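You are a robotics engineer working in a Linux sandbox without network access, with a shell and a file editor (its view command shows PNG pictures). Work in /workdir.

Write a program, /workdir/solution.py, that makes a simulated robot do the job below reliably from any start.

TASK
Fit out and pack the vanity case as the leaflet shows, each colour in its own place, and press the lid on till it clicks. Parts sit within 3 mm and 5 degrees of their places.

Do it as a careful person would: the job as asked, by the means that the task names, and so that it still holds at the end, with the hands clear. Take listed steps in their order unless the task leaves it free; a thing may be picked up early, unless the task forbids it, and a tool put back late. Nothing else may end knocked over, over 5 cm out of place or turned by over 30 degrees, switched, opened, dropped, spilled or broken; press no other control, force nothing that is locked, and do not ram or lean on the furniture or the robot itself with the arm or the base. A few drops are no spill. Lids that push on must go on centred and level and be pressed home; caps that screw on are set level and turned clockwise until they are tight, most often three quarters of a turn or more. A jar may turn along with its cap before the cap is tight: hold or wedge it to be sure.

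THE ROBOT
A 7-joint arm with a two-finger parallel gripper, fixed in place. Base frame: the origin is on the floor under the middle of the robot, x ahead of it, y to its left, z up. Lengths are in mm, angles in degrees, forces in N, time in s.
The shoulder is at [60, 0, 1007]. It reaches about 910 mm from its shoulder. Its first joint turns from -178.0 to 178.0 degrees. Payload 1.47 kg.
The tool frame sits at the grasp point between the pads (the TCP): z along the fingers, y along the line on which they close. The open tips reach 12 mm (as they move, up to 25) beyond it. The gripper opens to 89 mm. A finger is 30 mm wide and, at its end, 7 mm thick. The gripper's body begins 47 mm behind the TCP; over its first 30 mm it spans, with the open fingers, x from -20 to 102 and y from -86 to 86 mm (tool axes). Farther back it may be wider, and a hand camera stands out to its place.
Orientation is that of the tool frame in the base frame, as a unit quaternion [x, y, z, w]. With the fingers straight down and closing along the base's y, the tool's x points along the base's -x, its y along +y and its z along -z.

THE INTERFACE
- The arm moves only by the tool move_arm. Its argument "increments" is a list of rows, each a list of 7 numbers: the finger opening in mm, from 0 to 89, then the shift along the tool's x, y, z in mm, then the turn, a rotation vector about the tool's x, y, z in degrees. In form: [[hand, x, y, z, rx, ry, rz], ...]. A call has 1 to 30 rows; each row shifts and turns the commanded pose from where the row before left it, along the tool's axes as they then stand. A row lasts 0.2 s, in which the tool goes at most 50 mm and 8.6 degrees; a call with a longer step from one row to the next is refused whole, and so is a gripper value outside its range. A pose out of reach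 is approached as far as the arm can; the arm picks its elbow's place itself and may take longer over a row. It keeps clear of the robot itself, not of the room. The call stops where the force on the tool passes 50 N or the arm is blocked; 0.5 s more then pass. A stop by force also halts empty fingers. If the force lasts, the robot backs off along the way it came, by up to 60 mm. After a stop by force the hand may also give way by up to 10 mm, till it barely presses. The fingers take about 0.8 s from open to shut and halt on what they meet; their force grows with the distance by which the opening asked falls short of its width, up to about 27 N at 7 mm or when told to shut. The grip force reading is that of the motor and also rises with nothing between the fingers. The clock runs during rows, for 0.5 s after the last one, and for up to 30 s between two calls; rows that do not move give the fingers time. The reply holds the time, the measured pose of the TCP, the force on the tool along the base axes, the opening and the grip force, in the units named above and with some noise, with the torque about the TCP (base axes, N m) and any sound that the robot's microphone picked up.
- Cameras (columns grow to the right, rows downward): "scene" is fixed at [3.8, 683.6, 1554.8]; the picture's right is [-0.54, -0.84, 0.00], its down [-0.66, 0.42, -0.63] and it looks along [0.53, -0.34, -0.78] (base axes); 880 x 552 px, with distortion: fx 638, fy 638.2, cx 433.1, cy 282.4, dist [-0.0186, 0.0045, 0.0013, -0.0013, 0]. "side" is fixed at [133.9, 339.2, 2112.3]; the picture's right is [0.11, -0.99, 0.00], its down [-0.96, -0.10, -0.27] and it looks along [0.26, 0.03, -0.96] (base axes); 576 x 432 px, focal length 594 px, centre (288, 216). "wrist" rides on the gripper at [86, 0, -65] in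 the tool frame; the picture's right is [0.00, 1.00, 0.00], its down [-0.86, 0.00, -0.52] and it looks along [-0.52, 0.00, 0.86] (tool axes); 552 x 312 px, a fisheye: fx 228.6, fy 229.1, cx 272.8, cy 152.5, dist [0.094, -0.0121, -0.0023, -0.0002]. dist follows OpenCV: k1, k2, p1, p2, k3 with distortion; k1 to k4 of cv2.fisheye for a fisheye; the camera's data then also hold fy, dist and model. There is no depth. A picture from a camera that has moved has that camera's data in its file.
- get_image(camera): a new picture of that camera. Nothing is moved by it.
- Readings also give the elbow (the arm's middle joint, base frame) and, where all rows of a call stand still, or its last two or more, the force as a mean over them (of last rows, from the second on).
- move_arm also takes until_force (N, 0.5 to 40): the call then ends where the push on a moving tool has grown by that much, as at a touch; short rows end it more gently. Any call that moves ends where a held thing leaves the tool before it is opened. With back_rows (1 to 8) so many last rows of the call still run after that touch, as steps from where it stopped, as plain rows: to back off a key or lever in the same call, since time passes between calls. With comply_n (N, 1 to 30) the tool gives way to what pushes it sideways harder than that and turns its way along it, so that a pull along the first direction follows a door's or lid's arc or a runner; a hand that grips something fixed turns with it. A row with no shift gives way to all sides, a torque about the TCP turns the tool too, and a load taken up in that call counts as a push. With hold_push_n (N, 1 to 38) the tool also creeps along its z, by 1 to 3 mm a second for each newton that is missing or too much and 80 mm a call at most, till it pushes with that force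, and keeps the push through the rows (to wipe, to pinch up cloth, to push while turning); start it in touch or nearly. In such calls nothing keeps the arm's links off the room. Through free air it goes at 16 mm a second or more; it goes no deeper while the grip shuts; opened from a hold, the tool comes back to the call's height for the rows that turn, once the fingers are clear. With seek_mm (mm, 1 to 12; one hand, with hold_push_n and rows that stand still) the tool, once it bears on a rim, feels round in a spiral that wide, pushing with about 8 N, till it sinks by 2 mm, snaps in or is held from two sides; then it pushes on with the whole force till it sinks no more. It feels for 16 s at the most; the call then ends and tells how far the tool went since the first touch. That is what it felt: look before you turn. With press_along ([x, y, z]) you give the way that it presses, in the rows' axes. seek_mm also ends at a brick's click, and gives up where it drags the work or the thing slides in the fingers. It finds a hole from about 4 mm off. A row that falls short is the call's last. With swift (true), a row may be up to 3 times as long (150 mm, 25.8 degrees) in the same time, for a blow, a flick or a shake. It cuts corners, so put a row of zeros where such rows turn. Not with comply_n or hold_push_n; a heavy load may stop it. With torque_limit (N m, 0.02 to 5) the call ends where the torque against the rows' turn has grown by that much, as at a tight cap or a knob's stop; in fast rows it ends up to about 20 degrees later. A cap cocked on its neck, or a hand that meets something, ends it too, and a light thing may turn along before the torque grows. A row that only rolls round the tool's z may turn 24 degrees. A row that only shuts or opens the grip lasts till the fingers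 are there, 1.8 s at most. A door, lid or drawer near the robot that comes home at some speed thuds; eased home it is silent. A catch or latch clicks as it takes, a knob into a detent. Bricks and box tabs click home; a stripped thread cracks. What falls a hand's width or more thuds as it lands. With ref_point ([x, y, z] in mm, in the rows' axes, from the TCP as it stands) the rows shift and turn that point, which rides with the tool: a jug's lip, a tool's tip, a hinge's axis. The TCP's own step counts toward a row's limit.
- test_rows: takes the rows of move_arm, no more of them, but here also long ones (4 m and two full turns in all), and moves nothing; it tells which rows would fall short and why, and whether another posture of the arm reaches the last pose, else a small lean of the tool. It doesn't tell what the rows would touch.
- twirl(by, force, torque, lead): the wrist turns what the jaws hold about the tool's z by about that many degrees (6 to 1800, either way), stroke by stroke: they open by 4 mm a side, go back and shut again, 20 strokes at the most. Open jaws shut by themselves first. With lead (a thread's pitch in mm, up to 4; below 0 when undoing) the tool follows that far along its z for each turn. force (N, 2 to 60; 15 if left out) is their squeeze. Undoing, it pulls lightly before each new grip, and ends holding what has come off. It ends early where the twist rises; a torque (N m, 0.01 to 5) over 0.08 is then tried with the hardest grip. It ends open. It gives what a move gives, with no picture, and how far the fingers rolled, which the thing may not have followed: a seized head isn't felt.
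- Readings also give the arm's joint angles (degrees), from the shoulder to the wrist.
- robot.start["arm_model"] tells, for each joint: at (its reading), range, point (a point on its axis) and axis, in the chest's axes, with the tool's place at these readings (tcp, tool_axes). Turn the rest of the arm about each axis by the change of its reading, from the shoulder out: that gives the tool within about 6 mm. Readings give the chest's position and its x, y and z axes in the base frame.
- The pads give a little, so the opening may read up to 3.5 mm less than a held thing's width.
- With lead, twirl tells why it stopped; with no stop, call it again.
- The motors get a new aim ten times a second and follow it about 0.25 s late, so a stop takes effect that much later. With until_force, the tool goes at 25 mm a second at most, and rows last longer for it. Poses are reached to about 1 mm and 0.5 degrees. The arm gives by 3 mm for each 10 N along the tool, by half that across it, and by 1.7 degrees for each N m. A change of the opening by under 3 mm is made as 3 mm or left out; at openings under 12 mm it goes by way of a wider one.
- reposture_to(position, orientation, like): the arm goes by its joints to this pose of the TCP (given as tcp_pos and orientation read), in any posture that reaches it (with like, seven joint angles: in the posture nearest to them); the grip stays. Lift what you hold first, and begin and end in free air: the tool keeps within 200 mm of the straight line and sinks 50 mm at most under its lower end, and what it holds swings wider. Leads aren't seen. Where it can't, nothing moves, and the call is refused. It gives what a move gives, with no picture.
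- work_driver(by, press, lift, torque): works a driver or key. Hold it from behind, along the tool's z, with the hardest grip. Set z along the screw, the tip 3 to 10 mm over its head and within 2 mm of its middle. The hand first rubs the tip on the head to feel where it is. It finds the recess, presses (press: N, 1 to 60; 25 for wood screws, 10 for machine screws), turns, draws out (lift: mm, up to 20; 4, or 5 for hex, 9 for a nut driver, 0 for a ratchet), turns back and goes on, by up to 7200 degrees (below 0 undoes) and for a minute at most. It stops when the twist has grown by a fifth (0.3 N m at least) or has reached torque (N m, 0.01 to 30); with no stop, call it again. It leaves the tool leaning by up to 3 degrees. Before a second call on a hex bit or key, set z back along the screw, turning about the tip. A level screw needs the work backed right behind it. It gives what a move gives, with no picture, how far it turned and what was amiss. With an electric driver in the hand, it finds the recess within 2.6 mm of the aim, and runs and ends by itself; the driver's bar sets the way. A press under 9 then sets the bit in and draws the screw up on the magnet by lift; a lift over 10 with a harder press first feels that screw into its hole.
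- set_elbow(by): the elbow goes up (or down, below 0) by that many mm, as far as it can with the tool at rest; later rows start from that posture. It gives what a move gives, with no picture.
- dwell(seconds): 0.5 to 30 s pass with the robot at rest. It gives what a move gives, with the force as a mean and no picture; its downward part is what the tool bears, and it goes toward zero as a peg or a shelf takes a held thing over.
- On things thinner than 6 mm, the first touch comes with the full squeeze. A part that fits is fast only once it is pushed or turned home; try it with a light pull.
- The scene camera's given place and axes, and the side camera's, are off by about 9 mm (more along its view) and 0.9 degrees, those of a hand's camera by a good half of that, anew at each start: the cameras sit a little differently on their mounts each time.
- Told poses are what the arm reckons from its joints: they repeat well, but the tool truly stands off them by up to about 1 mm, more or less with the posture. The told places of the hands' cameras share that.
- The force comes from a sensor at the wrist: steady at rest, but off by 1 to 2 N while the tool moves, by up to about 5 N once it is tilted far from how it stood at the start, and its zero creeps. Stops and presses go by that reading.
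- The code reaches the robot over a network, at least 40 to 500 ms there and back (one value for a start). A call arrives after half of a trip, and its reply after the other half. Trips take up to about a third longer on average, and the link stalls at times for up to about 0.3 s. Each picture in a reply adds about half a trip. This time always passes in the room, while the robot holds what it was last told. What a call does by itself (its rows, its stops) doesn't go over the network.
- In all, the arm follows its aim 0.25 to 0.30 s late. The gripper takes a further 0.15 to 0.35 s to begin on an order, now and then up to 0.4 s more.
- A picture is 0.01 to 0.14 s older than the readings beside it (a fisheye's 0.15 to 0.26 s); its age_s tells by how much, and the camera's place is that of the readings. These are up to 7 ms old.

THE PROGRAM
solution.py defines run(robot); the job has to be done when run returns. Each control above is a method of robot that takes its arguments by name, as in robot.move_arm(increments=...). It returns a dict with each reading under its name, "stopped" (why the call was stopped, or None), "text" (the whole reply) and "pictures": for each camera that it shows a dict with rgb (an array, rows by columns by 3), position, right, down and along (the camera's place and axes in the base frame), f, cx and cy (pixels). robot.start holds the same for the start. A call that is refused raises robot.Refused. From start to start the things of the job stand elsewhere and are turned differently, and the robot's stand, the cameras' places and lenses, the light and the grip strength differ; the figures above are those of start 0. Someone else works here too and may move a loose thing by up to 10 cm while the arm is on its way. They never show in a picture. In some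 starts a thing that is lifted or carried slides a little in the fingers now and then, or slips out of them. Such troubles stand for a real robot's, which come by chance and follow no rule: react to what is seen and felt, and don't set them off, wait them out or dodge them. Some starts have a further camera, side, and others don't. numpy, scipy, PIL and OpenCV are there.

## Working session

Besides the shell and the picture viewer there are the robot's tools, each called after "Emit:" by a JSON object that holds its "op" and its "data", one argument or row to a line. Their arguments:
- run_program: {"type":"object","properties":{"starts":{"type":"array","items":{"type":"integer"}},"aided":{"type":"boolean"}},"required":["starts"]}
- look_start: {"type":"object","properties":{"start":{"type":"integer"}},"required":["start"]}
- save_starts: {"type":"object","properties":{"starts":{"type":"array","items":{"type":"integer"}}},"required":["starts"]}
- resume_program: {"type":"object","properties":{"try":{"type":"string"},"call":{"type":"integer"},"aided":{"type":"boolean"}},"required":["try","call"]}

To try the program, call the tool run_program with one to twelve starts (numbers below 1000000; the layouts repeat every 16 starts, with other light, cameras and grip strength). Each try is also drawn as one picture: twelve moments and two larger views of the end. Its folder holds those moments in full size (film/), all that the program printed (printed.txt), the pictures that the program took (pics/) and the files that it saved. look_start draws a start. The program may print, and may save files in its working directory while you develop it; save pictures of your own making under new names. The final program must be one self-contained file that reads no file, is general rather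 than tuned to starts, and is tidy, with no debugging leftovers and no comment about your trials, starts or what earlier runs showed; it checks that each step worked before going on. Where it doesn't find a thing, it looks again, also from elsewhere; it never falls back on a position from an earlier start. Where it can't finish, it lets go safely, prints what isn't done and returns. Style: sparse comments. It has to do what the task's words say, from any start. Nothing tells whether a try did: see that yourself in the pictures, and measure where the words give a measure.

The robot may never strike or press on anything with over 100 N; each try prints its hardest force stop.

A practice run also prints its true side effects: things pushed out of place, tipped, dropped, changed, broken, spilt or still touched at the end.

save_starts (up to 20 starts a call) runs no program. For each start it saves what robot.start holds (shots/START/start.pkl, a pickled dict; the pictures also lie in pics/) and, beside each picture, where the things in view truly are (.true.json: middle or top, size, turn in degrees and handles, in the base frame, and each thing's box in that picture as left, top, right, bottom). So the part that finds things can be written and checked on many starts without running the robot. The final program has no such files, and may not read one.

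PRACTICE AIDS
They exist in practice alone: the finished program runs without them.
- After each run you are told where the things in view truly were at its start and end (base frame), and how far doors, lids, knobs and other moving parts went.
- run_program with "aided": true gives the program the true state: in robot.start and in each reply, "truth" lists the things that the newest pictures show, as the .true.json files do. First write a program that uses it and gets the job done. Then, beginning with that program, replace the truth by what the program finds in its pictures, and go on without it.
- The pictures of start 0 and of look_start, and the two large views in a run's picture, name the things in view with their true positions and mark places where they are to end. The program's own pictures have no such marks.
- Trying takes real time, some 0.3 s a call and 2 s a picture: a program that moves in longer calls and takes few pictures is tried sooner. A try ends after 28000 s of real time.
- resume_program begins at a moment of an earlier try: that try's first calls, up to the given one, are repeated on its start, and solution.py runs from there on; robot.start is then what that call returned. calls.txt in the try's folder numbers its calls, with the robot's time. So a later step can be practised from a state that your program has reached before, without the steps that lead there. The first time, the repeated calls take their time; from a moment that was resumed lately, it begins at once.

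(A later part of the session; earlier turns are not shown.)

Emit:
{"op": "run_program", "data": {
  "starts": [64,66,70],
  "aided": true
}}

```text
start 64: the program ran to its end; ended at 891 s after 346 calls; force stops 0; side effects: none; picture: runs/016_start64/film.png
truly, at the start (base frame, mm): long divider middle [549.0, 336.0, 778.0], turned -45.0 degrees; short divider middle [465.0, 363.0, 778.0], turned -45.0 degrees; short divider middle [576.0, 253.0, 778.0], turned -45.0 degrees; red mini polish bottle middle [344.0, 457.0, 785.0], turned -35.0 degrees; purple mini polish bottle middle [301.0, 584.0, 785.0], turned 46.0 degrees; teal mini polish bottle middle [366.0, 559.0, 785.0], turned 15.0 degrees; green travel pot middle [465.0, 283.0, 782.0], turned -152.0 degrees; blue travel pot middle [235.0, 503.0, 782.0], turned 58.0 degrees; yellow travel pot middle [402.0, 337.0, 782.0], turned 87.0 degrees; lift-out tray middle [473.0, 617.0, 775.0], turned -45.0 degrees; black square lipstick middle [648.0, 131.0, 768.0], turned -47.0 degrees; orange square lipstick middle [688.0, 210.0, 768.0], turned 3.0 degrees; silver square lipstick middle [582.0, 109.0, 750.0], turned -61.0 degrees; bronzer compact middle [742.0, 56.0, 766.0], turned 39.0 degrees; vanity case lid middle [829.0, 261.0, 793.0], turned -45.0 degrees; vanity case work board middle [591.0, 379.0, 755.0], turned -45.0 degrees
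truly, at the end (base frame, mm): long divider middle [569.0, 357.0, 778.0], turned -45.0 degrees; short divider middle [450.0, 351.0, 778.0], turned -45.0 degrees; short divider middle [563.0, 238.0, 778.0], turned -45.0 degrees; red mini polish bottle middle [344.0, 457.0, 785.0], turned -35.0 degrees; purple mini polish bottle middle [301.0, 584.0, 785.0], turned 46.0 degrees; teal mini polish bottle middle [366.0, 559.0, 785.0], turned 15.0 degrees; green travel pot middle [465.0, 283.0, 782.0], turned -152.0 degrees; blue travel pot middle [235.0, 503.0, 782.0], turned 58.0 degrees; yellow travel pot middle [402.0, 337.0, 782.0], turned 87.0 degrees; lift-out tray middle [464.0, 534.0, 775.0], turned 44.0 degrees; black square lipstick middle [648.0, 131.0, 768.0], turned -47.0 degrees; orange square lipstick middle [677.0, 200.0, 768.0], turned 4.0 degrees; silver square lipstick middle [582.0, 109.0, 750.0], turned -61.0 degrees; bronzer compact middle [742.0, 56.0, 766.0], turned 39.0 degrees; vanity case lid middle [757.0, 208.0, 803.0], turned -43.0 degrees
long divider: test drop
long divider: there is no way to grip it
long divider: there is no way to grip it
long divider: there is no way to grip it
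long divider: there is no way to grip it
long divider: there is no way to grip it
long divider: there is no way to grip it
long divider: there is no way to grip it
orange lipstick: the orange lipstick was not found
long divider: there is no way to grip it
orange lipstick: the orange lipstick was not found
long divider: there is no way to grip it
orange lipstick: the orange lipstick was not found
Stopped: the long divider could not be put in its place
Not done: long divider, left short divider, right short divider, red bottle, purple bottle, teal bottle, green pot, blue pot, yellow pot, tray, silver lipstick, orange lipstick, black lipstick, compact, lid

start 66: the program ran to its end; ended at 512 s after 215 calls; force stops 0; side effects: none; picture: runs/016_start66/film.png
truly, at the start (base frame, mm): long divider middle [584.0, 160.0, 778.0], turned -45.0 degrees; short divider middle [501.0, 187.0, 778.0], turned -45.0 degrees; short divider middle [611.0, 76.0, 778.0], turned -45.0 degrees; red mini polish bottle middle [397.0, 215.0, 785.0], turned 128.0 degrees; purple mini polish bottle middle [304.0, 261.0, 767.0], turned -49.0 degrees; teal mini polish bottle middle [436.0, 178.0, 785.0], turned 147.0 degrees; green travel pot middle [489.0, 141.0, 782.0], turned 114.0 degrees; blue travel pot middle [363.0, 408.0, 782.0], turned 165.0 degrees; yellow travel pot middle [459.0, 323.0, 782.0], turned 65.0 degrees; lift-out tray middle [508.0, 441.0, 775.0], turned -45.0 degrees; black square lipstick middle [692.0, -83.0, 768.0], turned -100.0 degrees; orange square lipstick middle [734.0, 24.0, 768.0], turned 13.0 degrees; silver square lipstick middle [571.0, -26.0, 750.0], turned 130.0 degrees; bronzer compact middle [793.0, -131.0, 766.0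], turned 87.0 degrees; vanity case lid middle [865.0, 84.0, 793.0], turned -45.0 degrees; vanity case work board middle [626.0, 202.0, 755.0], turned -45.0 degrees
truly, at the end (base frame, mm): long divider middle [668.0, 242.0, 783.0], turned -45.0 degrees; short divider middle [539.0, 209.0, 767.0], turned -30.0 degrees; short divider middle [610.0, 74.0, 778.0], turned -45.0 degrees; red mini polish bottle middle [396.0, 211.0, 785.0], turned 129.0 degrees; purple mini polish bottle middle [302.0, 257.0, 767.0], turned -53.0 degrees; teal mini polish bottle middle [434.0, 174.0, 785.0], turned 147.0 degrees; green travel pot middle [488.0, 138.0, 782.0], turned 115.0 degrees; blue travel pot middle [360.0, 403.0, 782.0], turned 165.0 degrees; yellow travel pot middle [456.0, 319.0, 782.0], turned 66.0 degrees; lift-out tray middle [505.0, 437.0, 775.0], turned -45.0 degrees; black square lipstick middle [692.0, -86.0, 768.0], turned -99.0 degrees; orange square lipstick middle [733.0, 22.0, 768.0], turned 14.0 degrees; silver square lipstick middle [571.0, -26.0, 750.0], turned 130.0 degrees; bronzer compact middle [793.0, -132.0, 766.0], turned 87.0 degrees; vanity case lid middle [864.0, 83.0, 793.0], turned -45.0 degrees; vanity case work board middle [625.0, 200.0, 755.0], turned -45.0 degrees
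long divider: test drop
left short divider: test drop
left short divider: the fingers did not close on it as planned
left short divider: the fingers did not close on it as planned
left short divider: the arm stopped: stopped in row 11: the force on the tool changed by as much as was asked; the commanded pose now lies on the row's line, as far along as the tool got
left short divider: the arm stopped: stopped in row 11: the force on the tool changed by as much as was asked; the commanded pose now lies on the row's line, as far along as the tool got
left short divider: the arm stopped: stopped in row 11: the force on the tool changed by as much as was asked; the commanded pose now lies on the row's line, as far along as the tool got
left short divider: the fingers did not close on it as planned
left short divider: there is no way to grip it
left short divider: the fingers did not close on it as planned
left short divider: the fingers did not close on it as planned
Stopped: the left short divider could not be put in its place
Not done: left short divider, right short divider, red bottle, purple bottle, teal bottle, green pot, blue pot, yellow pot, tray, silver lipstick, orange lipstick, black lipstick, compact, lid

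start 70: the program ran to its end; ended at 811 s after 260 calls; force stops 0; side effects: none; picture: runs/016_start70/film.png
truly, at the start (base frame, mm): long divider middle [372.0, 230.0, 778.0], turned -45.0 degrees; short divider middle [289.0, 257.0, 778.0], turned -45.0 degrees; short divider middle [399.0, 147.0, 778.0], turned -45.0 degrees; red mini polish bottle middle [20.0, 407.0, 767.0], turned -92.0 degrees; purple mini polish bottle middle [100.0, 373.0, 785.0], turned -167.0 degrees; teal mini polish bottle middle [186.0, 415.0, 785.0], turned 164.0 degrees; green travel pot middle [219.0, 264.0, 782.0], turned -46.0 degrees; blue travel pot middle [44.0, 483.0, 759.0], turned -136.0 degrees; yellow travel pot middle [296.0, 172.0, 782.0], turned -18.0 degrees; lift-out tray middle [296.0, 511.0, 775.0], turned -45.0 degrees; black square lipstick middle [356.0, 106.0, 768.0], turned -145.0 degrees; orange square lipstick middle [548.0, 52.0, 768.0], turned 65.0 degrees; silver square lipstick middle [541.0, -134.0, 750.0], turned 136.0 degrees; bronzer compact middle [597.0, -9.0, 766.0], turned -160.0 degrees; vanity case lid middle [752.0, 123.0, 789.0], turned -133.0 degrees; vanity case middle [457.0, 315.0, 793.0], turned -45.0 degrees
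truly, at the end (base frame, mm): long divider middle [359.0, 269.0, 767.0], turned -45.0 degrees; short divider middle [189.0, 359.0, 778.0], turned -45.0 degrees; short divider middle [420.0, 110.0, 778.0], turned -46.0 degrees; red mini polish bottle middle [20.0, 407.0, 767.0], turned -92.0 degrees; purple mini polish bottle middle [100.0, 373.0, 785.0], turned -167.0 degrees; teal mini polish bottle middle [186.0, 415.0, 785.0], turned 164.0 degrees; green travel pot middle [244.0, 388.0, 782.0], turned -161.0 degrees; blue travel pot middle [44.0, 483.0, 759.0], turned -136.0 degrees; yellow travel pot middle [296.0, 172.0, 782.0], turned -18.0 degrees; lift-out tray middle [301.0, 499.0, 775.0], turned -45.0 degrees; black square lipstick middle [495.0, 145.0, 768.0], turned -142.0 degrees; orange square lipstick middle [548.0, 52.0, 768.0], turned 65.0 degrees; silver square lipstick middle [541.0, -134.0, 750.0], turned 136.0 degrees; bronzer compact middle [597.0, -9.0, 766.0], turned -160.0 degrees; vanity case lid middle [752.0, 123.0, 789.0], turned -133.0 degrees; vanity case middle [457.0, 315.0, 793.0], turned -45.0 degrees
long divider: test drop
long divider: there is no way to grip it
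long divider: there is no way to grip it
long divider: there is no way to grip it
right short divider: the arm stopped: stopped in row 7: the held thing left the tool; the commanded pose is now the measured one
long divider: there is no way to grip it
long divider: there is no way to grip it
long divider: there is no way to grip it
black lipstick: the arm stopped: stopped in row 11: the held thing left the tool; the commanded pose is now the measured one
long divider: there is no way to grip it
long divider: there is no way to grip it
long divider: there is no way to grip it
Stopped: the long divider could not be put in its place
Not done: long divider, left short divider, right short divider, red bottle, purple bottle, teal bottle, green pot, blue pot, yellow pot, tray, silver lipstick, orange lipstick, black lipstick, compact, lid
```

```bash
cd /workdir && ls && wc -l src/*.py && cat build.sh test.sh && ls runs | tail -20
```

```text
build.sh
crop.py
dev
leaf.py
mont.py
pics
runs
shots
solution.py
src
start0
t1.py
test.sh
v
  225 src/a_geom.py
  129 src/b1_models.py
  273 src/b2_view.py
  193 src/b3_search.py
  143 src/c_arm.py
  310 src/d_plan.py
  257 src/e_scene.py
  434 src/f_pack.py
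 1964 total
#!/bin/bash
cd /workdir
if [ "$1" = final ]; then cat src/*.py | grep -v '#D$' > solution.py; else cat src/*.py dev/tail.py > solution.py; fi
python3 -c "import ast;ast.parse(open('/workdir/solution.py').read())" && wc -l solution.py
#!/bin/bash
./build.sh; echo "$2" >> solution.py; cat dev/hook_$1.py >> solution.py
011_start20
012_start20
013_start32
013_start37
013_start38
013_start41
014_start49
014_start50
014_start53
015_start48
015_start51
015_start52
015_start54
015_start55
015_start56
015_start57
015_start58
016_start64
016_start66
016_start70
```

```bash
cd /workdir && cat src/a_geom.py src/b1_models.py src/c_arm.py
```

```text
"""Fits out and packs the vanity case as its leaflet shows, then presses the lid home."""
import collections
import copy
import functools
import itertools

import cv2
import numpy as np
from scipy.spatial.transform import Rotation

X, Y, Z = np.eye(3)
inv = np.linalg.inv


class Trouble(Exception):
    """A step that did not work."""


class Cramped(Trouble):
    """A thing that the fingers cannot get at."""


# ---------------------------------------------------------------- geometry

def unit(v):
    return v / (np.linalg.norm(v, axis=-1, keepdims=True) + 1e-12)


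def rot(vector):
    return cv2.Rodrigues(np.radians(np.asarray(vector, float)))[0]


def rotvec(R):
    return Rotation.from_matrix(R[:3, :3]).as_rotvec(degrees=True)


def pose(p=(0, 0, 0), R=None):
    T = np.eye(4)
    T[:3, 3] = p
    if R is not None:
        T[:3, :3] = R
    return T


def apply(T, points):
    return np.asarray(points, float) @ T[:3, :3].T + T[:3, 3]


def shifted(T, by):
    return pose(T[:3, 3] + by, T[:3, :3])


def turned(T, by, about):
    """T turned by a rotation vector (degrees) about a point."""
    R = rot(by)
    return pose(about + R @ (T[:3, 3] - about), R @ T[:3, :3])


def wrap(angle):
    return (angle + 180) % 360 - 180


def bearing(v):
    return np.degrees(np.arctan2(v[1], v[0]))


def angle_between(a, b):
    return np.degrees(np.arccos(np.clip(unit(a) @ unit(b), -1, 1)))


def swing(a, b):
    """The least rotation vector that takes direction a to b."""
    axis = np.cross(a, b)
    if np.linalg.norm(axis) < 1e-9:
        axis = np.cross(a, X if abs(a[0]) < 0.9 else Y)
    return unit(axis) * angle_between(a, b)


def downward(heading, pitch=0.0, roll=0.0):
    """Tool axes with x toward heading; pitch points the fingers toward the camera's side."""
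    return rot(Z * heading) @ rot(X * 180) @ rot(Y * pitch) @ rot(X * roll)


def heading_and_lean(R):
    lean = swing(-Z, R[:3, 2])
    return bearing(rot(-lean) @ R[:3, 0]), lean


class Solid:
    """Painted boxes and cylinders (about their own z)."""
    FIELDS = ("middle", "axes", "half", "round", "paint", "edges")

    def __init__(self, *columns):
        self.middle, self.axes, self.half, self.round, self.paint, self.edges = map(np.asarray, columns)

    def __add__(self, other):
        return Solid(*(np.concatenate([getattr(self, f), getattr(other, f)]) for f in self.FIELDS))

    def __getitem__(self, which):
        return Solid(*(getattr(self, f)[which] for f in self.FIELDS))

    def __len__(self):
        return len(self.half)

    def at(self, T):
        return Solid(apply(T, self.middle), T[:3, :3] @ self.axes, self.half, self.round, self.paint, self.edges)

    def distances(self, points):
        """Signed distance from each point to each piece."""
        flat = self.axes.transpose(1, 0, 2).reshape(3, -1).astype(np.float32)
        offset = np.einsum("mi,mij->mj", self.middle, self.axes).astype(np.float32)
        q = np.abs((points.astype(np.float32) @ flat).reshape(len(points), -1, 3) - offset)
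        q[:, self.round, 0] = np.hypot(q[:, self.round, 0], q[:, self.round, 1])
        q[:, self.round, 1] = -1e3
        q -= self.half.astype(np.float32)
        inside = np.minimum(np.maximum(np.maximum(q[..., 0], q[..., 1]), q[..., 2]), 0)
        np.maximum(q, 0, out=q)
        return np.sqrt(np.einsum("nmi,nmi->nm", q, q)) + inside

    def near(self, points, margin):
        middle = (points.min(0) + points.max(0)) / 2
        return self[self.distances(middle[None])[0] < np.linalg.norm(points - middle, axis=1).max() + margin]

    def cast(self, eye, rays, shrink=0.0):
        """Depth, piece and surface normal where each ray first hits."""
        o = np.einsum("mi,mij->mj", eye - self.middle, self.axes)
        d = (rays @ self.axes.transpose(1, 0, 2).reshape(3, -1)).reshape(len(rays), -1, 3) + 1e-12
        half = np.maximum(self.half - shrink, 0.01)
        middle, spread = -o / d, np.abs(half / d)
        r = self.round
        a = d[:, r, 0] ** 2 + d[:, r, 1] ** 2
        b = (d[:, r, 0] * o[r, 0] + d[:, r, 1] * o[r, 1]) / a
        square = b * b - (o[r, 0] ** 2 + o[r, 1] ** 2 - half[r, 0] ** 2) / a
        middle[:, r, :2] = -b[..., None]
        spread[:, r, :2] = (np.sign(square) * np.sqrt(np.abs(square)))[..., None]
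        enter = middle - spread
        depth = enter.max(2)
        depth[(depth > (middle + spread).min(2)) | (depth < 0)] = 1e5
        piece, rows = depth.argmin(1), np.arange(len(rays))
        depth, face = depth[rows, piece], enter[rows, piece].argmax(1)
        hit = o[piece] + depth[:, None] * d[rows, piece]
        normal = np.where((r[piece] & (face < 2))[:, None], hit * [1, 1, 0], hit * np.eye(3)[face])
        return depth, piece, np.einsum("nij,nj->ni", self.axes[piece], unit(normal))

    def skin(self, spacing):
        """Points all over the pieces, with their normals, areas and pieces."""
        found = []
        for k, half in enumerate(self.half):
            ticks = [spread(-h, h, spacing) for h in half]
            for axis, sign in itertools.product(range(3), (-1, 1)):
                if axis == 2 or not self.round[k]:
                    P = np.array(list(itertools.product(*(t if i != axis else [sign * half[i]] for i, t in enumerate(ticks)))))
                    area = 4 * half.prod() / half[axis] / len(P)
                    P = P[np.hypot(P[:, 0], P[:, 1]) < half[0]] if self.round[k] else P
                    found.append((k, P, 0 * P + sign * np.eye(3)[axis], area))
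            if self.round[k]:
                out = circle(half[0], spacing)
                P = np.concatenate([out * half[0] + z * Z for z in ticks[2]])
                found.append((k, P, np.tile(out, (len(ticks[2]), 1)), 4 * np.pi * half[0] * half[2] / len(P)))
        return [np.concatenate(column) for column in zip(*(
            (self.middle[k] + P @ self.axes[k].T, N @ self.axes[k].T, np.full(len(P), area), np.full(len(P), k))
            for k, P, N, area in found))]

    def creases(self, spacing, eye=None, every=False):
        """Points on the pieces' edges, with their tangents, the normals on both sides and their pieces."""
        found = []
        for k, half in enumerate(self.half):
            lines = []
            if self.round[k]:
                out = circle(half[0], spacing)
                lines += [(out * half[0] + s * half[2] * Z, np.cross(Z, out), out, s * Z) for s in (-1, 1)]
                if eye is not None:
                    e = (eye - self.middle[k]) @ self.axes[k]
                    across = np.degrees(np.arccos(min(1.0, half[0] / np.hypot(e[0], e[1]))))
                    for side in (-1, 1):
                        n = rot(Z * (bearing(e) + side * across))[:, 0]
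                        lines.append((n * half[0] + spread(-half[2], half[2], spacing)[:, None] * Z, Z, n, n))
            else:
                for axis, s, t in itertools.product(range(3), (-1, 1), (-1, 1)):
                    along, a, b = np.roll(np.eye(3), -axis, axis=0)
                    lines.append(((s * a + t * b) * half + spread(-half[axis], half[axis], spacing)[:, None] * along,
                                  along, s * a, t * b))
            for P, *vectors in lines:
                if every or self.edges[k] in ("all", "outline") or (self.edges[k] == "top" and P[:, 2].min() > half[2] - 1e-6):
                    found.append([self.middle[k] + P @ self.axes[k].T, *((0 * P + v) @ self.axes[k].T for v in vectors),
                                  np.full(len(P), k)])
        return [np.concatenate(column) for column in zip(*found)]


def spread(low, high, spacing):
    count = max(1, int(round((high - low) / spacing)))
    return low + (np.arange(count) + 0.5) * (high - low) / count


def circle(radius, spacing):
    a = spread(0, 2 * np.pi, min(spacing / radius, 0.6))
    return np.column_stack([np.cos(a), np.sin(a), 0 * a])


def box(x, y, z, paint="dark", edges="all"):
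    """A number stands for the span from minus to plus that number."""
    spans = np.array([(-s, s) if np.isscalar(s) else sorted(s) for s in (x, y, z)], float)
    return Solid([spans.mean(1)], [np.eye(3)], [np.diff(spans)[:, 0] / 2], [False], [paint], [edges])


def drum(radius, z, paint="dark", edges="all"):
    piece = box(radius, radius, z, paint, edges)
    piece.round[:] = True
    return piece


def along(piece, a, b):
    """A piece made by piece(length) on the z axis, laid from point a to point b."""
    a, b = np.array(a, float), np.array(b, float)
    return piece(np.linalg.norm(b - a)).at(pose(a, rot(swing(Z, b - a))))


def union(pieces):
    pieces = list(pieces)
    return sum(pieces[1:], pieces[0])


def frame(x, y, wall, z, paint, edges="top"):
    return union(piece for s in (-1, 1) for piece in (
        box(x, (s * y, s * (y - wall)), z, paint, edges), box((s * x, s * (x - wall)), y, z, paint, edges)))


# ---------------------------------------------------------------- the things
# Each has its origin in the middle of its underside. The case's x runs along it, its y to the back.

WORK_HEIGHTS = (700, 820)
BOARD_HEIGHT, RIM = 18.0, 70.0
HOLDERS = {"long": (0, -120, 25), "left": (-78, -160, 35), "right": (78, -160, 35)}
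# Log brightness, red against green, and yellow against blue, all against the grey board.
TONES = {paint: np.float32(values) for paint, values in {
    "board": (0, 0, 0), "table": (0.25, 0.04, 0.04), "wood": (-0.45, 0.27, 0.4), "paper": (0.3, 0.06, 0.06),
    "pink": (0, 0.52, 0.11), "cream": (0.25, 0.08, 0.09), "gold": (0, 0.3, 0.8), "glass": (0.09, 0.1, 0.06),
    "red": (-0.55, 0.9, 0.4), "purple": (-0.6, 0.4, -0.38), "teal": (-0.5, -0.58, -0.24), "green": (-0.1, -0.35, 0.3),
    "blue": (-0.25, -0.35, -0.52), "yellow": (0.1, 0.21, 0.97), "label": (0.2, 0.05, 0.09), "black": (-0.95, 0.02, 0.01),
    "orange": (-0.05, 0.8, 0.87), "silver": (0.35, 0.02, 0.02), "brown": (-0.4, 0.38, 0.28), "dark": (-1.4, 0, 0)}.items()}
LYING = {"bottle": 102.5, "pot": 90.0, "divider": 90.0}
PALE = ("cream", "glass", "label", "silver")


def fingertip(opening):
    return np.sqrt(55 ** 2 - (opening / 2 - 9) ** 2) - 29.9


def hand_solid(opening, whole=True):
    pad, tip = opening / 2, fingertip(opening)
    pieces = []
    for s in (-1, 1):
        pivot = (0, s * (pad + 12.5), tip - 47)
        knuckle = (0, s * (pad + 49 - opening / 8), tip - 68 - opening / 6.5)
        pieces += [box(15, (s * pad, s * (pad + 7)), (tip - 41, tip)),
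                   box(8, (s * pad, s * (pad + 13.5)), (tip - 41, tip - 5)),
                   box(15, (s * (pad + 4), s * (pad + 19)), (tip - 54, tip - 41)),
                   along(lambda n: box(8, 8, (0, n + 4)), pivot, knuckle),
                   along(lambda n: box(15, 6, (0, n)), pivot, (0, s * 20, -73))]
        if whole:
            pieces.append(along(lambda n: box(8, 8, (0, n)), knuckle, (0, s * 40, -88)))
    pieces.append(box(26, 53, (-90, -47)))
    if whole:
        pieces += [box(37, 53, (-160, -90)), drum(50, (-280, -160)), box((-58, -30), 18, (-123, -87)),
                   box((78, 111), 16, (-101, -62)), along(lambda n: box(6, 6, (0, n)), (37, 0, -125), (90, 0, -88))]
    return union(pieces)


def case_solid():
    pieces = [frame(110, 75, 5, (0, 70), "pink"), box(110, 75, (0, 5), "pink", "")]
    for s, t in itertools.product((-1, 1), repeat=2):
        pieces += [box((s * 105, s * 97), (t * 70, t * 62), (5, 62), "pink", ""),
                   box((s * 105, s * 99), (t * 2, t * 5), (5, 44), "pink", "")]
        pieces += [box((t * 35 + r * 2, t * 35 + r * 5), (s * 70, s * 64), (5, 44), "pink", "") for r in (-1, 1)]
    return union(pieces)


def bench_solid():
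    """The table, the work board with its stops and holders, and the leaflet, about the case."""
    leaflet = box((-255, 185), 3, (0, 305), "paper").at(pose((0, 185, -BOARD_HEIGHT), rot(X * -28)))
    return union([box((-900, 490), (-262, 450), (-60, -BOARD_HEIGHT), "table"),
                  box(365, (-230, 110), (-BOARD_HEIGHT, 0), "board"), leaflet,
                  *(box(66, (s * 76, s * 84), (0, 10), "wood") + box((s * 111, s * 119), 45, (0, 10), "wood") for s in (-1, 1)),
                  *(box((x - half, x + half), (y + s * 2, y + s * 8), (0, 10), "wood")
                    for x, y, half in HOLDERS.values() for s in (-1, 1))])


def bottle_solid(paint):
    return union([drum(13.6, (1, 12), paint, "outline"), drum(14.8, (12, 20.5), paint, "outline"),
                  drum(10, (20.5, 27), paint, ""), drum(7.5, (27, 53.5), "gold")])


def pot_solid(paint):
    return union([drum(18.8, (0.6, 6.5), paint, "outline"), drum(19.4, (6.5, 27), "label"), drum(19.5, (27, 47.4), paint)])


def lipstick_solid(paint):
    return union(box(x, 9.6, (0.6, 19.4), p) for x, p in (((-36.3, -5.8), paint), ((-5.8, -0.3), "gold"), ((-0.3, 36.3), paint)))


def compact_solid():
    return union([drum(27.2, (0, 16.5), "brown"), drum(8, (10, 16.7), "gold", "top")])


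def tray_solid():
    ring = [box(1.5, 8.3, (4, 10), "cream", "top").at(pose(55.5 * X + 31 * out, rot(Z * bearing(out)))) for out in circle(31, 16)]
    return union([frame(104, 69, 3, (0, 18.3), "cream"), box(103, 68, (0, 4), "cream", ""),
                  box(2, 67, (4, 12), "cream", "top"), box(3.5, 24.5, (12, 34.5), "gold", "outline"), *ring,
                  *(box((-102, -1), (s * 20.5, s * 23.5), (4, 10), "cream", "top") for s in (-1, 1))])


def lid_solid():
    tube = [((-29, 0, 62), (29, 0, 62))]
    for s in (-1, 1):
        tube += [((s * 27, 0, 62), (s * 38.7, 0, 54)), ((s * 38.7, 0, 56), (s * 38.7, 0, 30))]
    return union([frame(109.8, 74.8, 5.5, (0.5, 30.4), "pink", "all"), frame(104.3, 69.3, 4.5, (27, 30.8), "gold"),
                  box(104, 69, (27, 30), "glass", ""), *(along(lambda n: drum(5.7, (0, n), "gold", "outline"), a, b) for a, b in tube)])


class Thing:
    def __init__(self, name, kind, solid, keys, place):
        self.name, self.kind, self.solid, self.keys, self.place = name, kind, solid, keys, place
        self.corners = solid.creases(5, every=True)[0]
        self.middle = (self.corners.min(0) + self.corners.max(0)) / 2
        self.size = self.corners.max(0) - self.corners.min(0)
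        self.round = kind in ("bottle", "pot", "compact")
        self.snug = kind in ("divider", "tray", "compact", "lid")
        self.T = None
        self.done, self.lost = False, True

    def centre(self, T=None):
        return apply(self.T if T is None else T, self.middle)

    def tilt(self):
        return angle_between(self.T[:3, 2], Z)

    def fallen(self):
        return self.kind in LYING and self.tilt() > 40


def leaflet_steps():
    """The parts in the leaflet's order, each with its place in the case."""
    yield Thing("long divider", "divider", box(104.5, 1.5, (0, 40), "cream"), ["cream"], pose((0, 0, 5)))
    for side, x in (("left", -35), ("right", 35)):
        yield Thing(f"{side} short divider", "divider", box(69.5, 1.5, (0, 40), "cream"), ["cream"], pose((x, 0, 5), rot(Z * 90)))
    for paint, x in (("red", -70), ("purple", 0), ("teal", 70)):
        yield Thing(f"{paint} bottle", "bottle", bottle_solid(paint), [paint], pose((x, 35, 5)))
    for paint, x in (("green", -70), ("blue", 0), ("yellow", 70)):
        yield Thing(f"{paint} pot", "pot", pot_solid(paint), [paint], pose((x, -35, 5)))
    yield Thing("tray", "tray", tray_solid(), ["gold"], pose((0, 0, 62)))
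    for paint, keys, y in (("silver", ["gold", "silver"], -44.7), ("orange", ["orange"], 0), ("black", ["gold", "black"], 44.7)):
        yield Thing(f"{paint} lipstick", "lipstick", lipstick_solid(paint), keys, pose((-51.5, y, 66)))
    yield Thing("compact", "compact", compact_solid(), ["gold", "brown"], pose((55.3, 0, 66)))
    yield Thing("lid", "lid", lid_solid(), ["gold"], pose((0, 0, 70)))


# ---------------------------------------------------------------- the arm

SHOULDER_TO_WRIST, WRIST_OFFSET, WRIST_TO_TCP = 648.0, 76.0, 247.0
CAMERA = pose([86, 0, -65], np.column_stack([Y, unit(np.array([-0.856, 0, -0.517])), unit(np.array([-0.517, 0, 0.856]))]))


class Arm:
    def __init__(self, robot):
        self.robot = robot
        model = robot.start["arm_model"]
        chest = pose(robot.start["chest position"], np.array(robot.start["chest axes"]).T)
        self.shoulder = apply(chest, model["point"][0])
        self.opening = 89.0
        self.heard = ""
        self.read(robot.start)
        self.aim = self.T

    def read(self, reply):
        self.reply = reply
        self.T = pose(reply["tcp_pos"], Rotation.from_quat(reply["orientation"]).as_matrix())
        self.width = reply["grip_width"]
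        self.force = np.array(reply["contact_force"], float)
        self.moment = np.array(reply["moment"], float)
        self.heard += str(reply.get("heard") or "")

    def slack(self, T):
        """Roughly how far inside the arm's reach a pose lies."""
        d = T[:3, 3] - WRIST_TO_TCP * T[:3, 2] - self.shoulder
        along = d @ T[:3, 2]
        across = np.linalg.norm(d - along * T[:3, 2])
        return SHOULDER_TO_WRIST - np.hypot(along, across - WRIST_OFFSET)

    def within_reach(self, T, about=None, slack=8.0):
        """T, leant about a point just as far as the arm needs to reach it."""
        about = T[:3, 3] if about is None else about
        axis = unit(np.cross(about - self.shoulder, Z))
        for _ in range(100):
            if self.slack(T) >= slack:
                break
            T = turned(T, 0.5 * axis, about)
        return T

    def outward(self, p):
        return bearing(p - self.shoulder)

    def twist(self, T, near=0.0):
        """The tool's heading from the outward direction; of its equals the one closest to near."""
        return near + wrap(heading_and_lean(T)[0] - self.outward(T[:3, 3]) - near)

    def present_twist(self):
        return self.twist(self.T, -self.reply["joint angles"][6])

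    def path(self, A, twist_a, B, twist_b, step, turn, ease=True):
        """Poses along the straight line from A to B, with the heading wound from one twist to the other."""
        heading, lean_a = heading_and_lean(A)
        lean_b = heading_and_lean(B)[1]
        spin = twist_b - twist_a + wrap(self.outward(B[:3, 3]) - self.outward(A[:3, 3]))
        shift = B[:3, 3] - A[:3, 3]
        rows = max(np.linalg.norm(shift) / step, np.hypot(abs(spin), np.linalg.norm(lean_b - lean_a)) * 1.08 / turn)
        count = int(rows) + 1
        speed = np.ones(count)
        if ease and rows > 0.5:
            speed = np.concatenate([[0.3, 0.7], np.ones(count - 1), [0.7, 0.3]])
        return [pose(A[:3, 3] + s * shift, rot(lean_a + s * (lean_b - lean_a)) @ downward(heading + s * spin))
                for s in np.cumsum(speed) / speed.sum()]

    def rows(self, poses):
        steps = [inv(a) @ b for a, b in zip([self.aim] + poses, poses)]
        return [[float(x) for x in (self.opening, *d[:3, 3], *rotvec(d))] for d in steps]

    def route(self, goals, step, turn, ease=True):
        """Poses through goals, each a pose or a pose with its twist."""
        A, twist_a, poses = self.aim, self.present_twist(), []
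        for goal in goals:
            B, twist_b = goal if isinstance(goal, tuple) else (goal, self.twist(goal, twist_a))
            poses += self.path(A, twist_a, B, twist_b, step, turn, ease)
            A, twist_a = B, twist_b
        return poses

    def can_follow(self, goals):
        for turn in (30, 60, 120):
            rows = self.rows(self.route(goals, 2000, turn, ease=False))
            if len(rows) <= 30:
                break
        try:
            text = self.robot.test_rows(increments=rows)["text"]
            if "every row is in reach" not in text: note("test", text[:300], np.array(self.reply["joint angles"]))  #D
            return "every row is in reach" in text
        except self.robot.Refused:
            return False

    def move(self, *goals, step=40.0, turn=8.0, ease=True, **options):
        """Goes through the goals and comes to rest. Returns why it stopped short, or None."""
        poses = self.route(goals, step, turn, ease)
        rows = self.rows(poses + poses[-1:] * 2)
        for first in range(0, len(rows), 30):
            self.read(self.robot.move_arm(increments=rows[first:first + 30], **options))
            stopped = self.reply["stopped"] or ("out of reach" if "out of reach" in self.reply["text"] else None)
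            if stopped:
                self.wait()
                self.aim = self.T
                return stopped
        miss = inv(poses[-1]) @ self.T
        share = 1.0 if np.linalg.norm(miss[:3, 3]) > 6 or "hold_push_n" in options else 0.25
        self.aim = poses[-1] @ pose(share * miss[:3, 3], rot(share * rotvec(miss)))
        return None

    def go(self, *goals, **options):
        stopped = self.move(*goals, **options)
        if stopped:
            raise Trouble(f"the arm stopped: {stopped}")

    def seek(self, force, width):
        """Bears down and feels round for a way in."""
        self.read(self.robot.move_arm(increments=[[self.opening] + [0.0] * 6] * 5, hold_push_n=force, seek_mm=width,
                                      press_along=[float(x) for x in -self.T[2, :3]]))
        note("seek", self.reply["stopped"], self.force)  #D
        self.wait()
        self.aim = self.T

    def contorted(self):
        """True if the wrist or the upper arm has rolled over, which costs reach."""
        joints = self.reply["joint angles"]
        return abs(joints[4]) > 100 or abs(joints[2]) > 100

    def straighten(self, height):
        """Swings into the plain posture, high over the bench."""
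        heading = self.outward(self.T[:3, 3])
        self.read(self.robot.reposture_to(position=[float(x) for x in self.shoulder * [1, 1, 0] + rot(Z * heading) @ (450, 0, height)],
                                          orientation=[float(x) for x in Rotation.from_matrix(downward(heading)).as_quat()],
                                          like=[float(heading), -10.0, 0.0, 100.0, 0.0, 90.0, 0.0]))
        self.wait()
        self.aim = self.T
        note("straightened", np.array(self.reply["joint angles"]))  #D

    def wait(self, seconds=0.5):
        self.read(self.robot.dwell(seconds=seconds))

    def grip(self, opening):
        self.opening = float(np.clip(opening, 0, 89))
        self.read(self.robot.move_arm(increments=[[self.opening] + [0.0] * 6] * 2))
```

```bash
cd /workdir && cat src/d_plan.py
```

```text
# ---------------------------------------------------------------- choosing grips

NEVER = float("inf")


class Grip:
    """The tool's pose on a thing, which it pinches at a point that lies depth behind the fingertips.
    On a thin thing the tips graze what it lies on."""

    def __init__(self, at, depth, width, heading, pitch=0.0, roll=0.0, cost=0.0, grazes=False):
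        R = downward(heading, 0, roll) @ rot(Y * pitch)
        self.T = pose(at + (depth - fingertip(width)) * R[:, 2], R)
        self.pinch, self.width, self.cost, self.grazes = (fingertip(width) - depth) * Z, width, cost, grazes


def both_ways(*values):
    return sorted({s * value for value in values for s in (-1, 1)})


def end_grips(length, depth):
    """Grips on the two ends of a round thing that lies."""
    return [Grip((0, 0, length / 2), depth, length, heading, 0, roll, cost=3) for heading in (0, 180) for roll in (-90, 90)]


def grips_for(thing):
    leans, slants, steep = both_ways(0, 6, 12, 18, 25), both_ways(32, 40), both_ways(35, 45, 55, 90)
    if thing.kind == "divider":
        end = thing.size[0] / 2 - 8
        faces = [Grip((x, 0, z), depth, 3, 0, pitch, cost=cost + abs(x) / 40)
                 for z, depth, cost in ((28, 12, 0), (35, 12, 1), (35, 5, 2.4)) for x in both_ways(0, 22, 44) for pitch in leans]
        edges = [Grip((x, 0, 20), 2.5 - abs(pitch) / 3.8, 40, 0, pitch, roll, cost=abs(x) / 25 + abs(pitch) / 4, grazes=True)
                 for x in np.linspace(-end, end, 9) for pitch in both_ways(0, 6, 12, 18) for roll in (-90, 90)]
        return faces + edges if thing.fallen() else faces
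    if thing.kind == "bottle":
        return ([Grip((0, 0, 42), 9, 16, 0, pitch) for pitch in leans + steep] + [Grip((0, 0, 14), 5, 32, 0, p, cost=1) for p in (-90, 90)]
                + [Grip((0, 0, 15), depth, 32, 0, pitch, cost=cost) for depth, cost in ((2, 1), (-1, 2)) for pitch in both_ways(45, 52, 59)]
                + end_grips(54, 2))
    if thing.kind == "pot":
        return ([Grip((0, 0, z), depth, 40, 0, pitch, cost=cost)
                 for z, depth, cost in ((33, 9, 0), (39, 9, 0.4), (43, 6, 1.5), (45, 3, 5)) for pitch in leans]
                + [Grip((0, 0, 34), 8, 40, 0, pitch) for pitch in steep]
                + [Grip((0, 0, 16), 6, 40, 0, pitch, cost=1) for pitch in both_ways(125, 135, 145)] + end_grips(48, 6))
    if thing.kind == "compact":
        return [Grip((0, 0, z), 4, 56, 0, pitch, cost=cost) for z, cost in ((10, 0), (12, 1), (14.5, 2.5)) for pitch in leans + slants]
    if thing.kind == "lipstick":
        return [Grip((0, 0, z), 4, width, heading + flip, pitch, cost=cost + extra)
                for z, cost in ((8, 0), (12, 0.3), (15, 2), (17.5, 4)) for width, heading, extra in ((20, 0, 0), (74, 90, 1.5))
                for flip in (0, 180) for pitch in leans]
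    if thing.kind == "tray":
        return [Grip((0, 0, 26), 8, 8, heading, pitch) for heading in (-90, 90) for pitch in leans + slants]
    return [Grip((0, 0, 62), 9, 12, 0, pitch, roll) for pitch in leans + slants for roll in leans + slants]


def equivalents(thing, T):
    """Poses that serve as well as T, each with a cost. A lipstick may be taken or left tipped on an edge."""
    if thing.kind == "lipstick":
        return [(T @ turned(pose(abs(tip) / 6.5 * Z), tip * X, 14 * Z), (tip / 4.5) ** 2) for tip in both_ways(0, 6, 12)]
    spins = range(0, 360, 15) if thing.round else (0,) if thing.kind == "tray" else (0, 180)
    return [(T @ pose(R=rot(Z * spin)), 0.0) for spin in spins]


def upmost(thing, T):
    """The same pose of a symmetric thing, with its axes turned as nearly upward as they go."""
    if thing.round:
        return T @ pose(R=rot(Z * bearing(T[2]))) if angle_between(T[:3, 2], Z) > 8 else T
    if thing.kind == "lipstick":
        return max((T @ turned(np.eye(4), a * X, thing.middle) for a in (0, 90, 180, 270)), key=lambda A: A[2, 2])
    return T


def raised(thing):
    """A fallen divider's pose once a finger under its top edge has tipped it half way up."""
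    T = thing.T
    lack, side = 45 - np.degrees(np.arctan2(T[2, 2], abs(T[2, 1]))), np.sign(T[2, 1])
    return T @ turned(np.eye(4), -side * lack * X, -1.5 * side * Y) if thing.kind == "divider" and lack > 0 else T


def entry(thing, grip, tool, opening):
    """Where the open fingers pass a thing: lower than the pick if one of them has to get under a fallen divider."""
    drop = (apply(thing.T, 40 * Z) - apply(raised(thing), 40 * Z)) * (grip.width == 3)
    up = tool[:3, 1] * np.sign(tool[2, 1])
    return shifted(tool, drop + up * min(-drop @ up, opening / 2 - 4.5))


def motion_between(thing, A, B):
    """The motion that takes a thing from one pose to another, without a round thing's spin."""
    if not thing.round:
        return B @ inv(A)
    return shifted(turned(np.eye(4), swing(A[:3, 2], B[:3, 2]), thing.centre(A)), thing.centre(B) - thing.centre(A))


@functools.cache
def hand_points(opening):
    """Points on each finger and on the rest of the hand, with the margin that each group needs."""
    hand = hand_solid(opening)
    finger = (np.abs(hand.middle[:, 0]) < 1) & (hand.middle[:, 2] > -15)
    groups = [(hand[finger & (s * hand.middle[:, 1] > 0)], 3, 0.5) for s in (-1, 1)] + [(hand[~finger], 10, 4.0)]
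    found = []
    for solid, spacing, margin in groups:
        P = np.vstack([solid.skin(spacing)[0], solid.creases(spacing)[0]])
        found.append((P[solid.distances(P).min(1) > -0.1], margin))
    return found


def clearance(T, opening, world):
    gap = 10.0
    for points, margin in hand_points(opening):
        points = apply(T, points)
        near = world.near(points, gap + margin)
        if len(near):
            gap = min(gap, near.distances(points).min() - margin)
    return gap


def way_out(T):
    """The way up along which the pads slide past a thing."""
    return unit(Z - T[2, 1] * T[:3, 1])


class Stop:
    """One end of a move: where the thing is, the tool on it, and how wide the fingers open there."""

    def __init__(self, T, grip, cost):
        self.T, self.tool, self.cost, self.opening = T, T @ grip.T, cost, None


class Planner:
    def __init__(self, arm, thing, world):
        self.arm, self.thing, self.world = arm, thing, world
        self.refused = []

    def strain(self, T):
        """What a pose of the tool costs the arm."""
        slack, lean = self.arm.slack(T), angle_between(T[:3, 2], -Z)
        if slack < 4 or lean > 62 or abs(T[2, 1]) > 0.73:
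            return NEVER
        twist = abs(self.arm.twist(T))
        if twist > 140 or any(np.linalg.norm(T[:3, 3] - A[:3, 3]) < 20 and np.linalg.norm(rotvec(T @ inv(A))) < 20 for A in self.refused):
            return NEVER
        wrist = np.linalg.norm((T[:3, 3] - WRIST_TO_TCP * T[:3, 2] - self.arm.shoulder)[:2])
        return (max(25 - slack, 0) / 12) ** 2 + (max(twist - 80, 0) / 45) ** 2 + (lean / 25) ** 2 + (max(320 - wrist, 0) / 50) ** 2

    def crowding(self, T, grip, picking):
        """What the nearness of other things costs, and the opening that does best."""
        width = grip.width
        if grip.grazes:
            if clearance(shifted(T, 3.5 * way_out(T)), width + 4, self.world) < 0.6:
                return NEVER, None
            T = shifted(T, 6 * way_out(T))
        if not picking and self.thing.kind in ("lipstick", "compact"):
            T = shifted(T, 4.5 * Z)  # The fingers may come to rest on the tray a moment before the thing does.
        closed = clearance(T, width, self.world)
        world = self.world + self.thing.solid.at(self.thing.T) if picking else self.world
        steps = (0,) if abs(T[2, 1]) < 0.05 and not picking else (0, 15, 30)
        best = NEVER, None
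        for extra, cost in ((18, 0), (12, 0.1), (7, 0.3), (4, 3)) if picking else ((9, 0), (4, 0.4)):
            if closed < 0.6 or cost + max(6 / closed - 1, 0) >= best[0]:
                break
            opening = int(np.clip(width + extra, 14, 89))
            passing = entry(self.thing, grip, T, opening) if picking else T
            gap = min(closed, *(clearance(shifted(passing, step * way_out(T)), opening, world) for step in steps))
            if gap >= 0.6:
                best = min(best, (cost + max(6 / gap - 1, 0), opening), key=lambda option: option[0])
        return best

    def stops(self, grip, poses):
        found = [Stop(T, grip, cost + self.strain(T @ grip.T)) for T, cost in poses]
        return sorted((stop for stop in found if stop.cost < NEVER), key=lambda stop: stop.cost)

    def best_stop(self, grip, stops, picking, limit=NEVER):
        best = None
        for stop in stops:
            if stop.cost >= limit:
                break
            cost, stop.opening = self.crowding(stop.tool, grip, picking)
            stop.cost += cost
            if stop.cost < limit:
                best, limit = stop, stop.cost
        return best

    def picks(self, grip):
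        thing = self.thing
        return self.stops(grip, equivalents(thing, raised(thing) if grip.width == 3 else upmost(thing, thing.T)))

    def least_pick_cost(self, scooping=False):
        least = NEVER
        for grip in grips_for(self.thing):
            pick = not (scooping and grip.grazes) and self.best_stop(grip, self.picks(grip), True, least - grip.cost)
            least = grip.cost + pick.cost if pick else least
        return least

    def least_put_cost(self, goals):
        """What the best grip and put would cost if the thing could be picked up in any way."""
        least = NEVER
        for grip in grips_for(self.thing):
            put = self.best_stop(grip, self.stops(grip, goals), False, least - grip.cost)
            least = grip.cost + put.cost if put else least
        return least

    def best(self, goals, put_limit=NEVER):
        """The cheapest grip with its pick and its put, for a move to one of the goals (poses with costs)."""
        thing, options, best, limit = self.thing, [], None, NEVER
        for grip in grips_for(thing):
            picks = self.picks(grip)
            puts = self.stops(grip, goals) if picks else []
            if puts:
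                options.append((grip.cost + picks[0].cost + puts[0].cost, grip, picks, puts))
        for least, grip, picks, puts in sorted(options, key=lambda option: option[0]):
            if least >= limit:
                break
            pick = self.best_stop(grip, picks, True, limit - grip.cost - puts[0].cost)
            put = pick and self.best_stop(grip, puts, False, min(limit - pick.cost, put_limit) - grip.cost)
            if put:
                best, limit = (grip, pick, put), grip.cost + pick.cost + put.cost
        note("plan", limit, best and (best[0].cost, best[1].cost, best[2].cost, best[1].opening, best[2].opening))  #D
        return best

    def best_nudge(self, goal):
        """The like for a move so short that the hand keeps its hold and its heading."""
        best, limit = None, NEVER
        source = upmost(self.thing, self.thing.T)
        motion = motion_between(self.thing, source, goal)
        for grip in grips_for(self.thing):
            pick = self.best_stop(grip, self.stops(grip, equivalents(self.thing, source)), True, limit - grip.cost)
            put = pick and self.best_stop(grip, self.stops(grip, [(motion @ pick.T, 0)]), False)
            if put:
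                best, limit = (grip, pick, put), grip.cost + pick.cost
        note("nudge", limit)  #D
        return best

    def halts(self, bench):
        """Poses with costs in which the thing could be set down on the board."""
        kind = self.thing.kind
        return self.free_places(bench, [(rot(Z * heading), abs(wrap(heading) if kind != "lid" else wrap(2 * heading) / 2) / 60)
                                        for heading in ((0,) if self.thing.round else range(0, 360, 45))])

    def lying_halts(self, bench):
        """The like for a round thing that is to stay on its side, in places where it can be stood up from."""
        thing = self.thing
        ways = [(rot(Z * heading) @ rot(Y * LYING[thing.kind]), 0) for heading in range(0, 360, 45)]
        upright, found = self.halts(bench), []
        for T, cost in sorted(self.free_places(bench, ways, spun=False), key=lambda place: place[1]):
            plan = len(found) < 8 and mismatch(thing, T, thing.T) > 40 and self.supposing(T).best(upright)
            if plan:
                found.append((T, cost + sum(step.cost for step in plan)))
        return [(T, cost) for place, cost in found for T, _ in equivalents(thing, place)]

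    def corner_halts(self, case):
        """The like for a fallen divider: flat across a back corner of the case, where a finger gets under its top edge."""
        goals = []
        for side, inward in itertools.product((-1, 1), (22, 30)):
            T = case @ pose((side * 105, 70, RIM + 1.5), rot(Z * (-90 - 45 * side))) @ pose(inward * X, np.column_stack([Y, Z, X]))
            cost = self.supposing(T).least_pick_cost(scooping=True)
            goals += [(shifted(A @ turned(pose(), tip * X, 20 * Z), abs(tip) / 3 * Z), cost + abs(tip) / 2)
                      for A, _ in equivalents(self.thing, T) for tip in both_ways(0, 7)]
        return goals

    def supposing(self, T):
        """A planner for the time when the thing lies at T."""
        later = copy.copy(self.thing)
        later.T = T
        return Planner(self.arm, later, self.world)

    def obstacles(self):
        return self.world[~np.isin(self.world.paint, ("board", "table"))]

    def best_drag(self, bench):
        """The tool's pose on top of the thing, and a shift that brings the thing where it can be gripped."""
        thing, obstacles = self.thing, self.obstacles()
        above = thing.centre() + 100 * Z
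        top = above - min(thing.solid.at(thing.T).cast(above, -Z[None])[0][0], 100) * Z
        tools = [self.arm.within_reach(pose(top + fingertip(0) * Z, downward(heading)), top) for heading in range(0, 360, 15)]
        points = apply(thing.T, thing.corners) + 3 * Z
        touching = min(obstacles.distances(points).min(), 0) - 0.5
        best, limit = None, NEVER
        for length, heading in itertools.product((20, 35, 55, 80), range(0, 360, 30)):
            shift = length * bench[:3, :3] @ rot(Z * heading) @ X
            steps = [share * shift for share in np.linspace(0, 1, length // 5)]
            x, y, _ = apply(inv(bench), top + shift)
            if length / 12 > limit or y < -215 or abs(x) > 450 or any(obstacles.distances(points + s).min() < touching for s in steps):
                continue
            cost = length / 12 + max(self.supposing(shifted(thing.T, share * shift)).least_pick_cost() for share in (0.85, 1))
            for tool in sorted(tools, key=self.strain):
                if cost + self.strain(tool) < limit and all(clearance(shifted(tool, s + 5 * Z), 0, self.world) > 2 for s in steps[::2]):
                    best, limit = (tool, shift), cost + self.strain(tool)
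        note("drag", limit, best and best[1] @ bench[:3, :3])  #D
        return best

    def free_places(self, bench, ways, spun=True):
        thing, goals, obstacles = self.thing, [], self.obstacles().at(inv(bench))
        grid = np.array(list(itertools.product(range(-340, 341, 20), range(-200, 91, 20), [0])))
        remote = np.linalg.norm(apply(bench, grid) - thing.centre(), axis=1) / 400 \
            + np.maximum(np.linalg.norm(apply(bench, grid) - self.arm.shoulder, axis=1) - 680, 0) / 40
        for R, cost in ways:
            outline = thing.corners @ R.T
            lift = -outline[:, 2].min() * Z * (R[2, 2] < 0.5)
            outline = outline[np.linspace(0, len(outline) - 1, 60).astype(int)] + lift
            points = grid[:, None] + outline
            inside = np.minimum(365 - np.abs(points[..., 0]), 170 - np.abs(points[..., 1] + 60)).min(1)
            room = np.array([obstacles.distances(P).min() if edge > 3 else 0 for P, edge in zip(points, inside)])
            costs = np.where(room > 8, np.maximum(60 - room, 0) / 15 + np.maximum(40 - inside, 0) / 20 + remote, NEVER)
            for _ in range(6 if len(ways) == 1 else 2):
                k = costs.argmin()
                if costs[k] < NEVER:
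                    place = bench @ pose(grid[k] + lift, R)
                    goals += [(T, cost + costs[k]) for T, extra in (equivalents(thing, place) if spun else [(place, 0)]) if not extra]
                costs[np.linalg.norm(grid - grid[k], axis=1) < 70] = NEVER
        return goals
```

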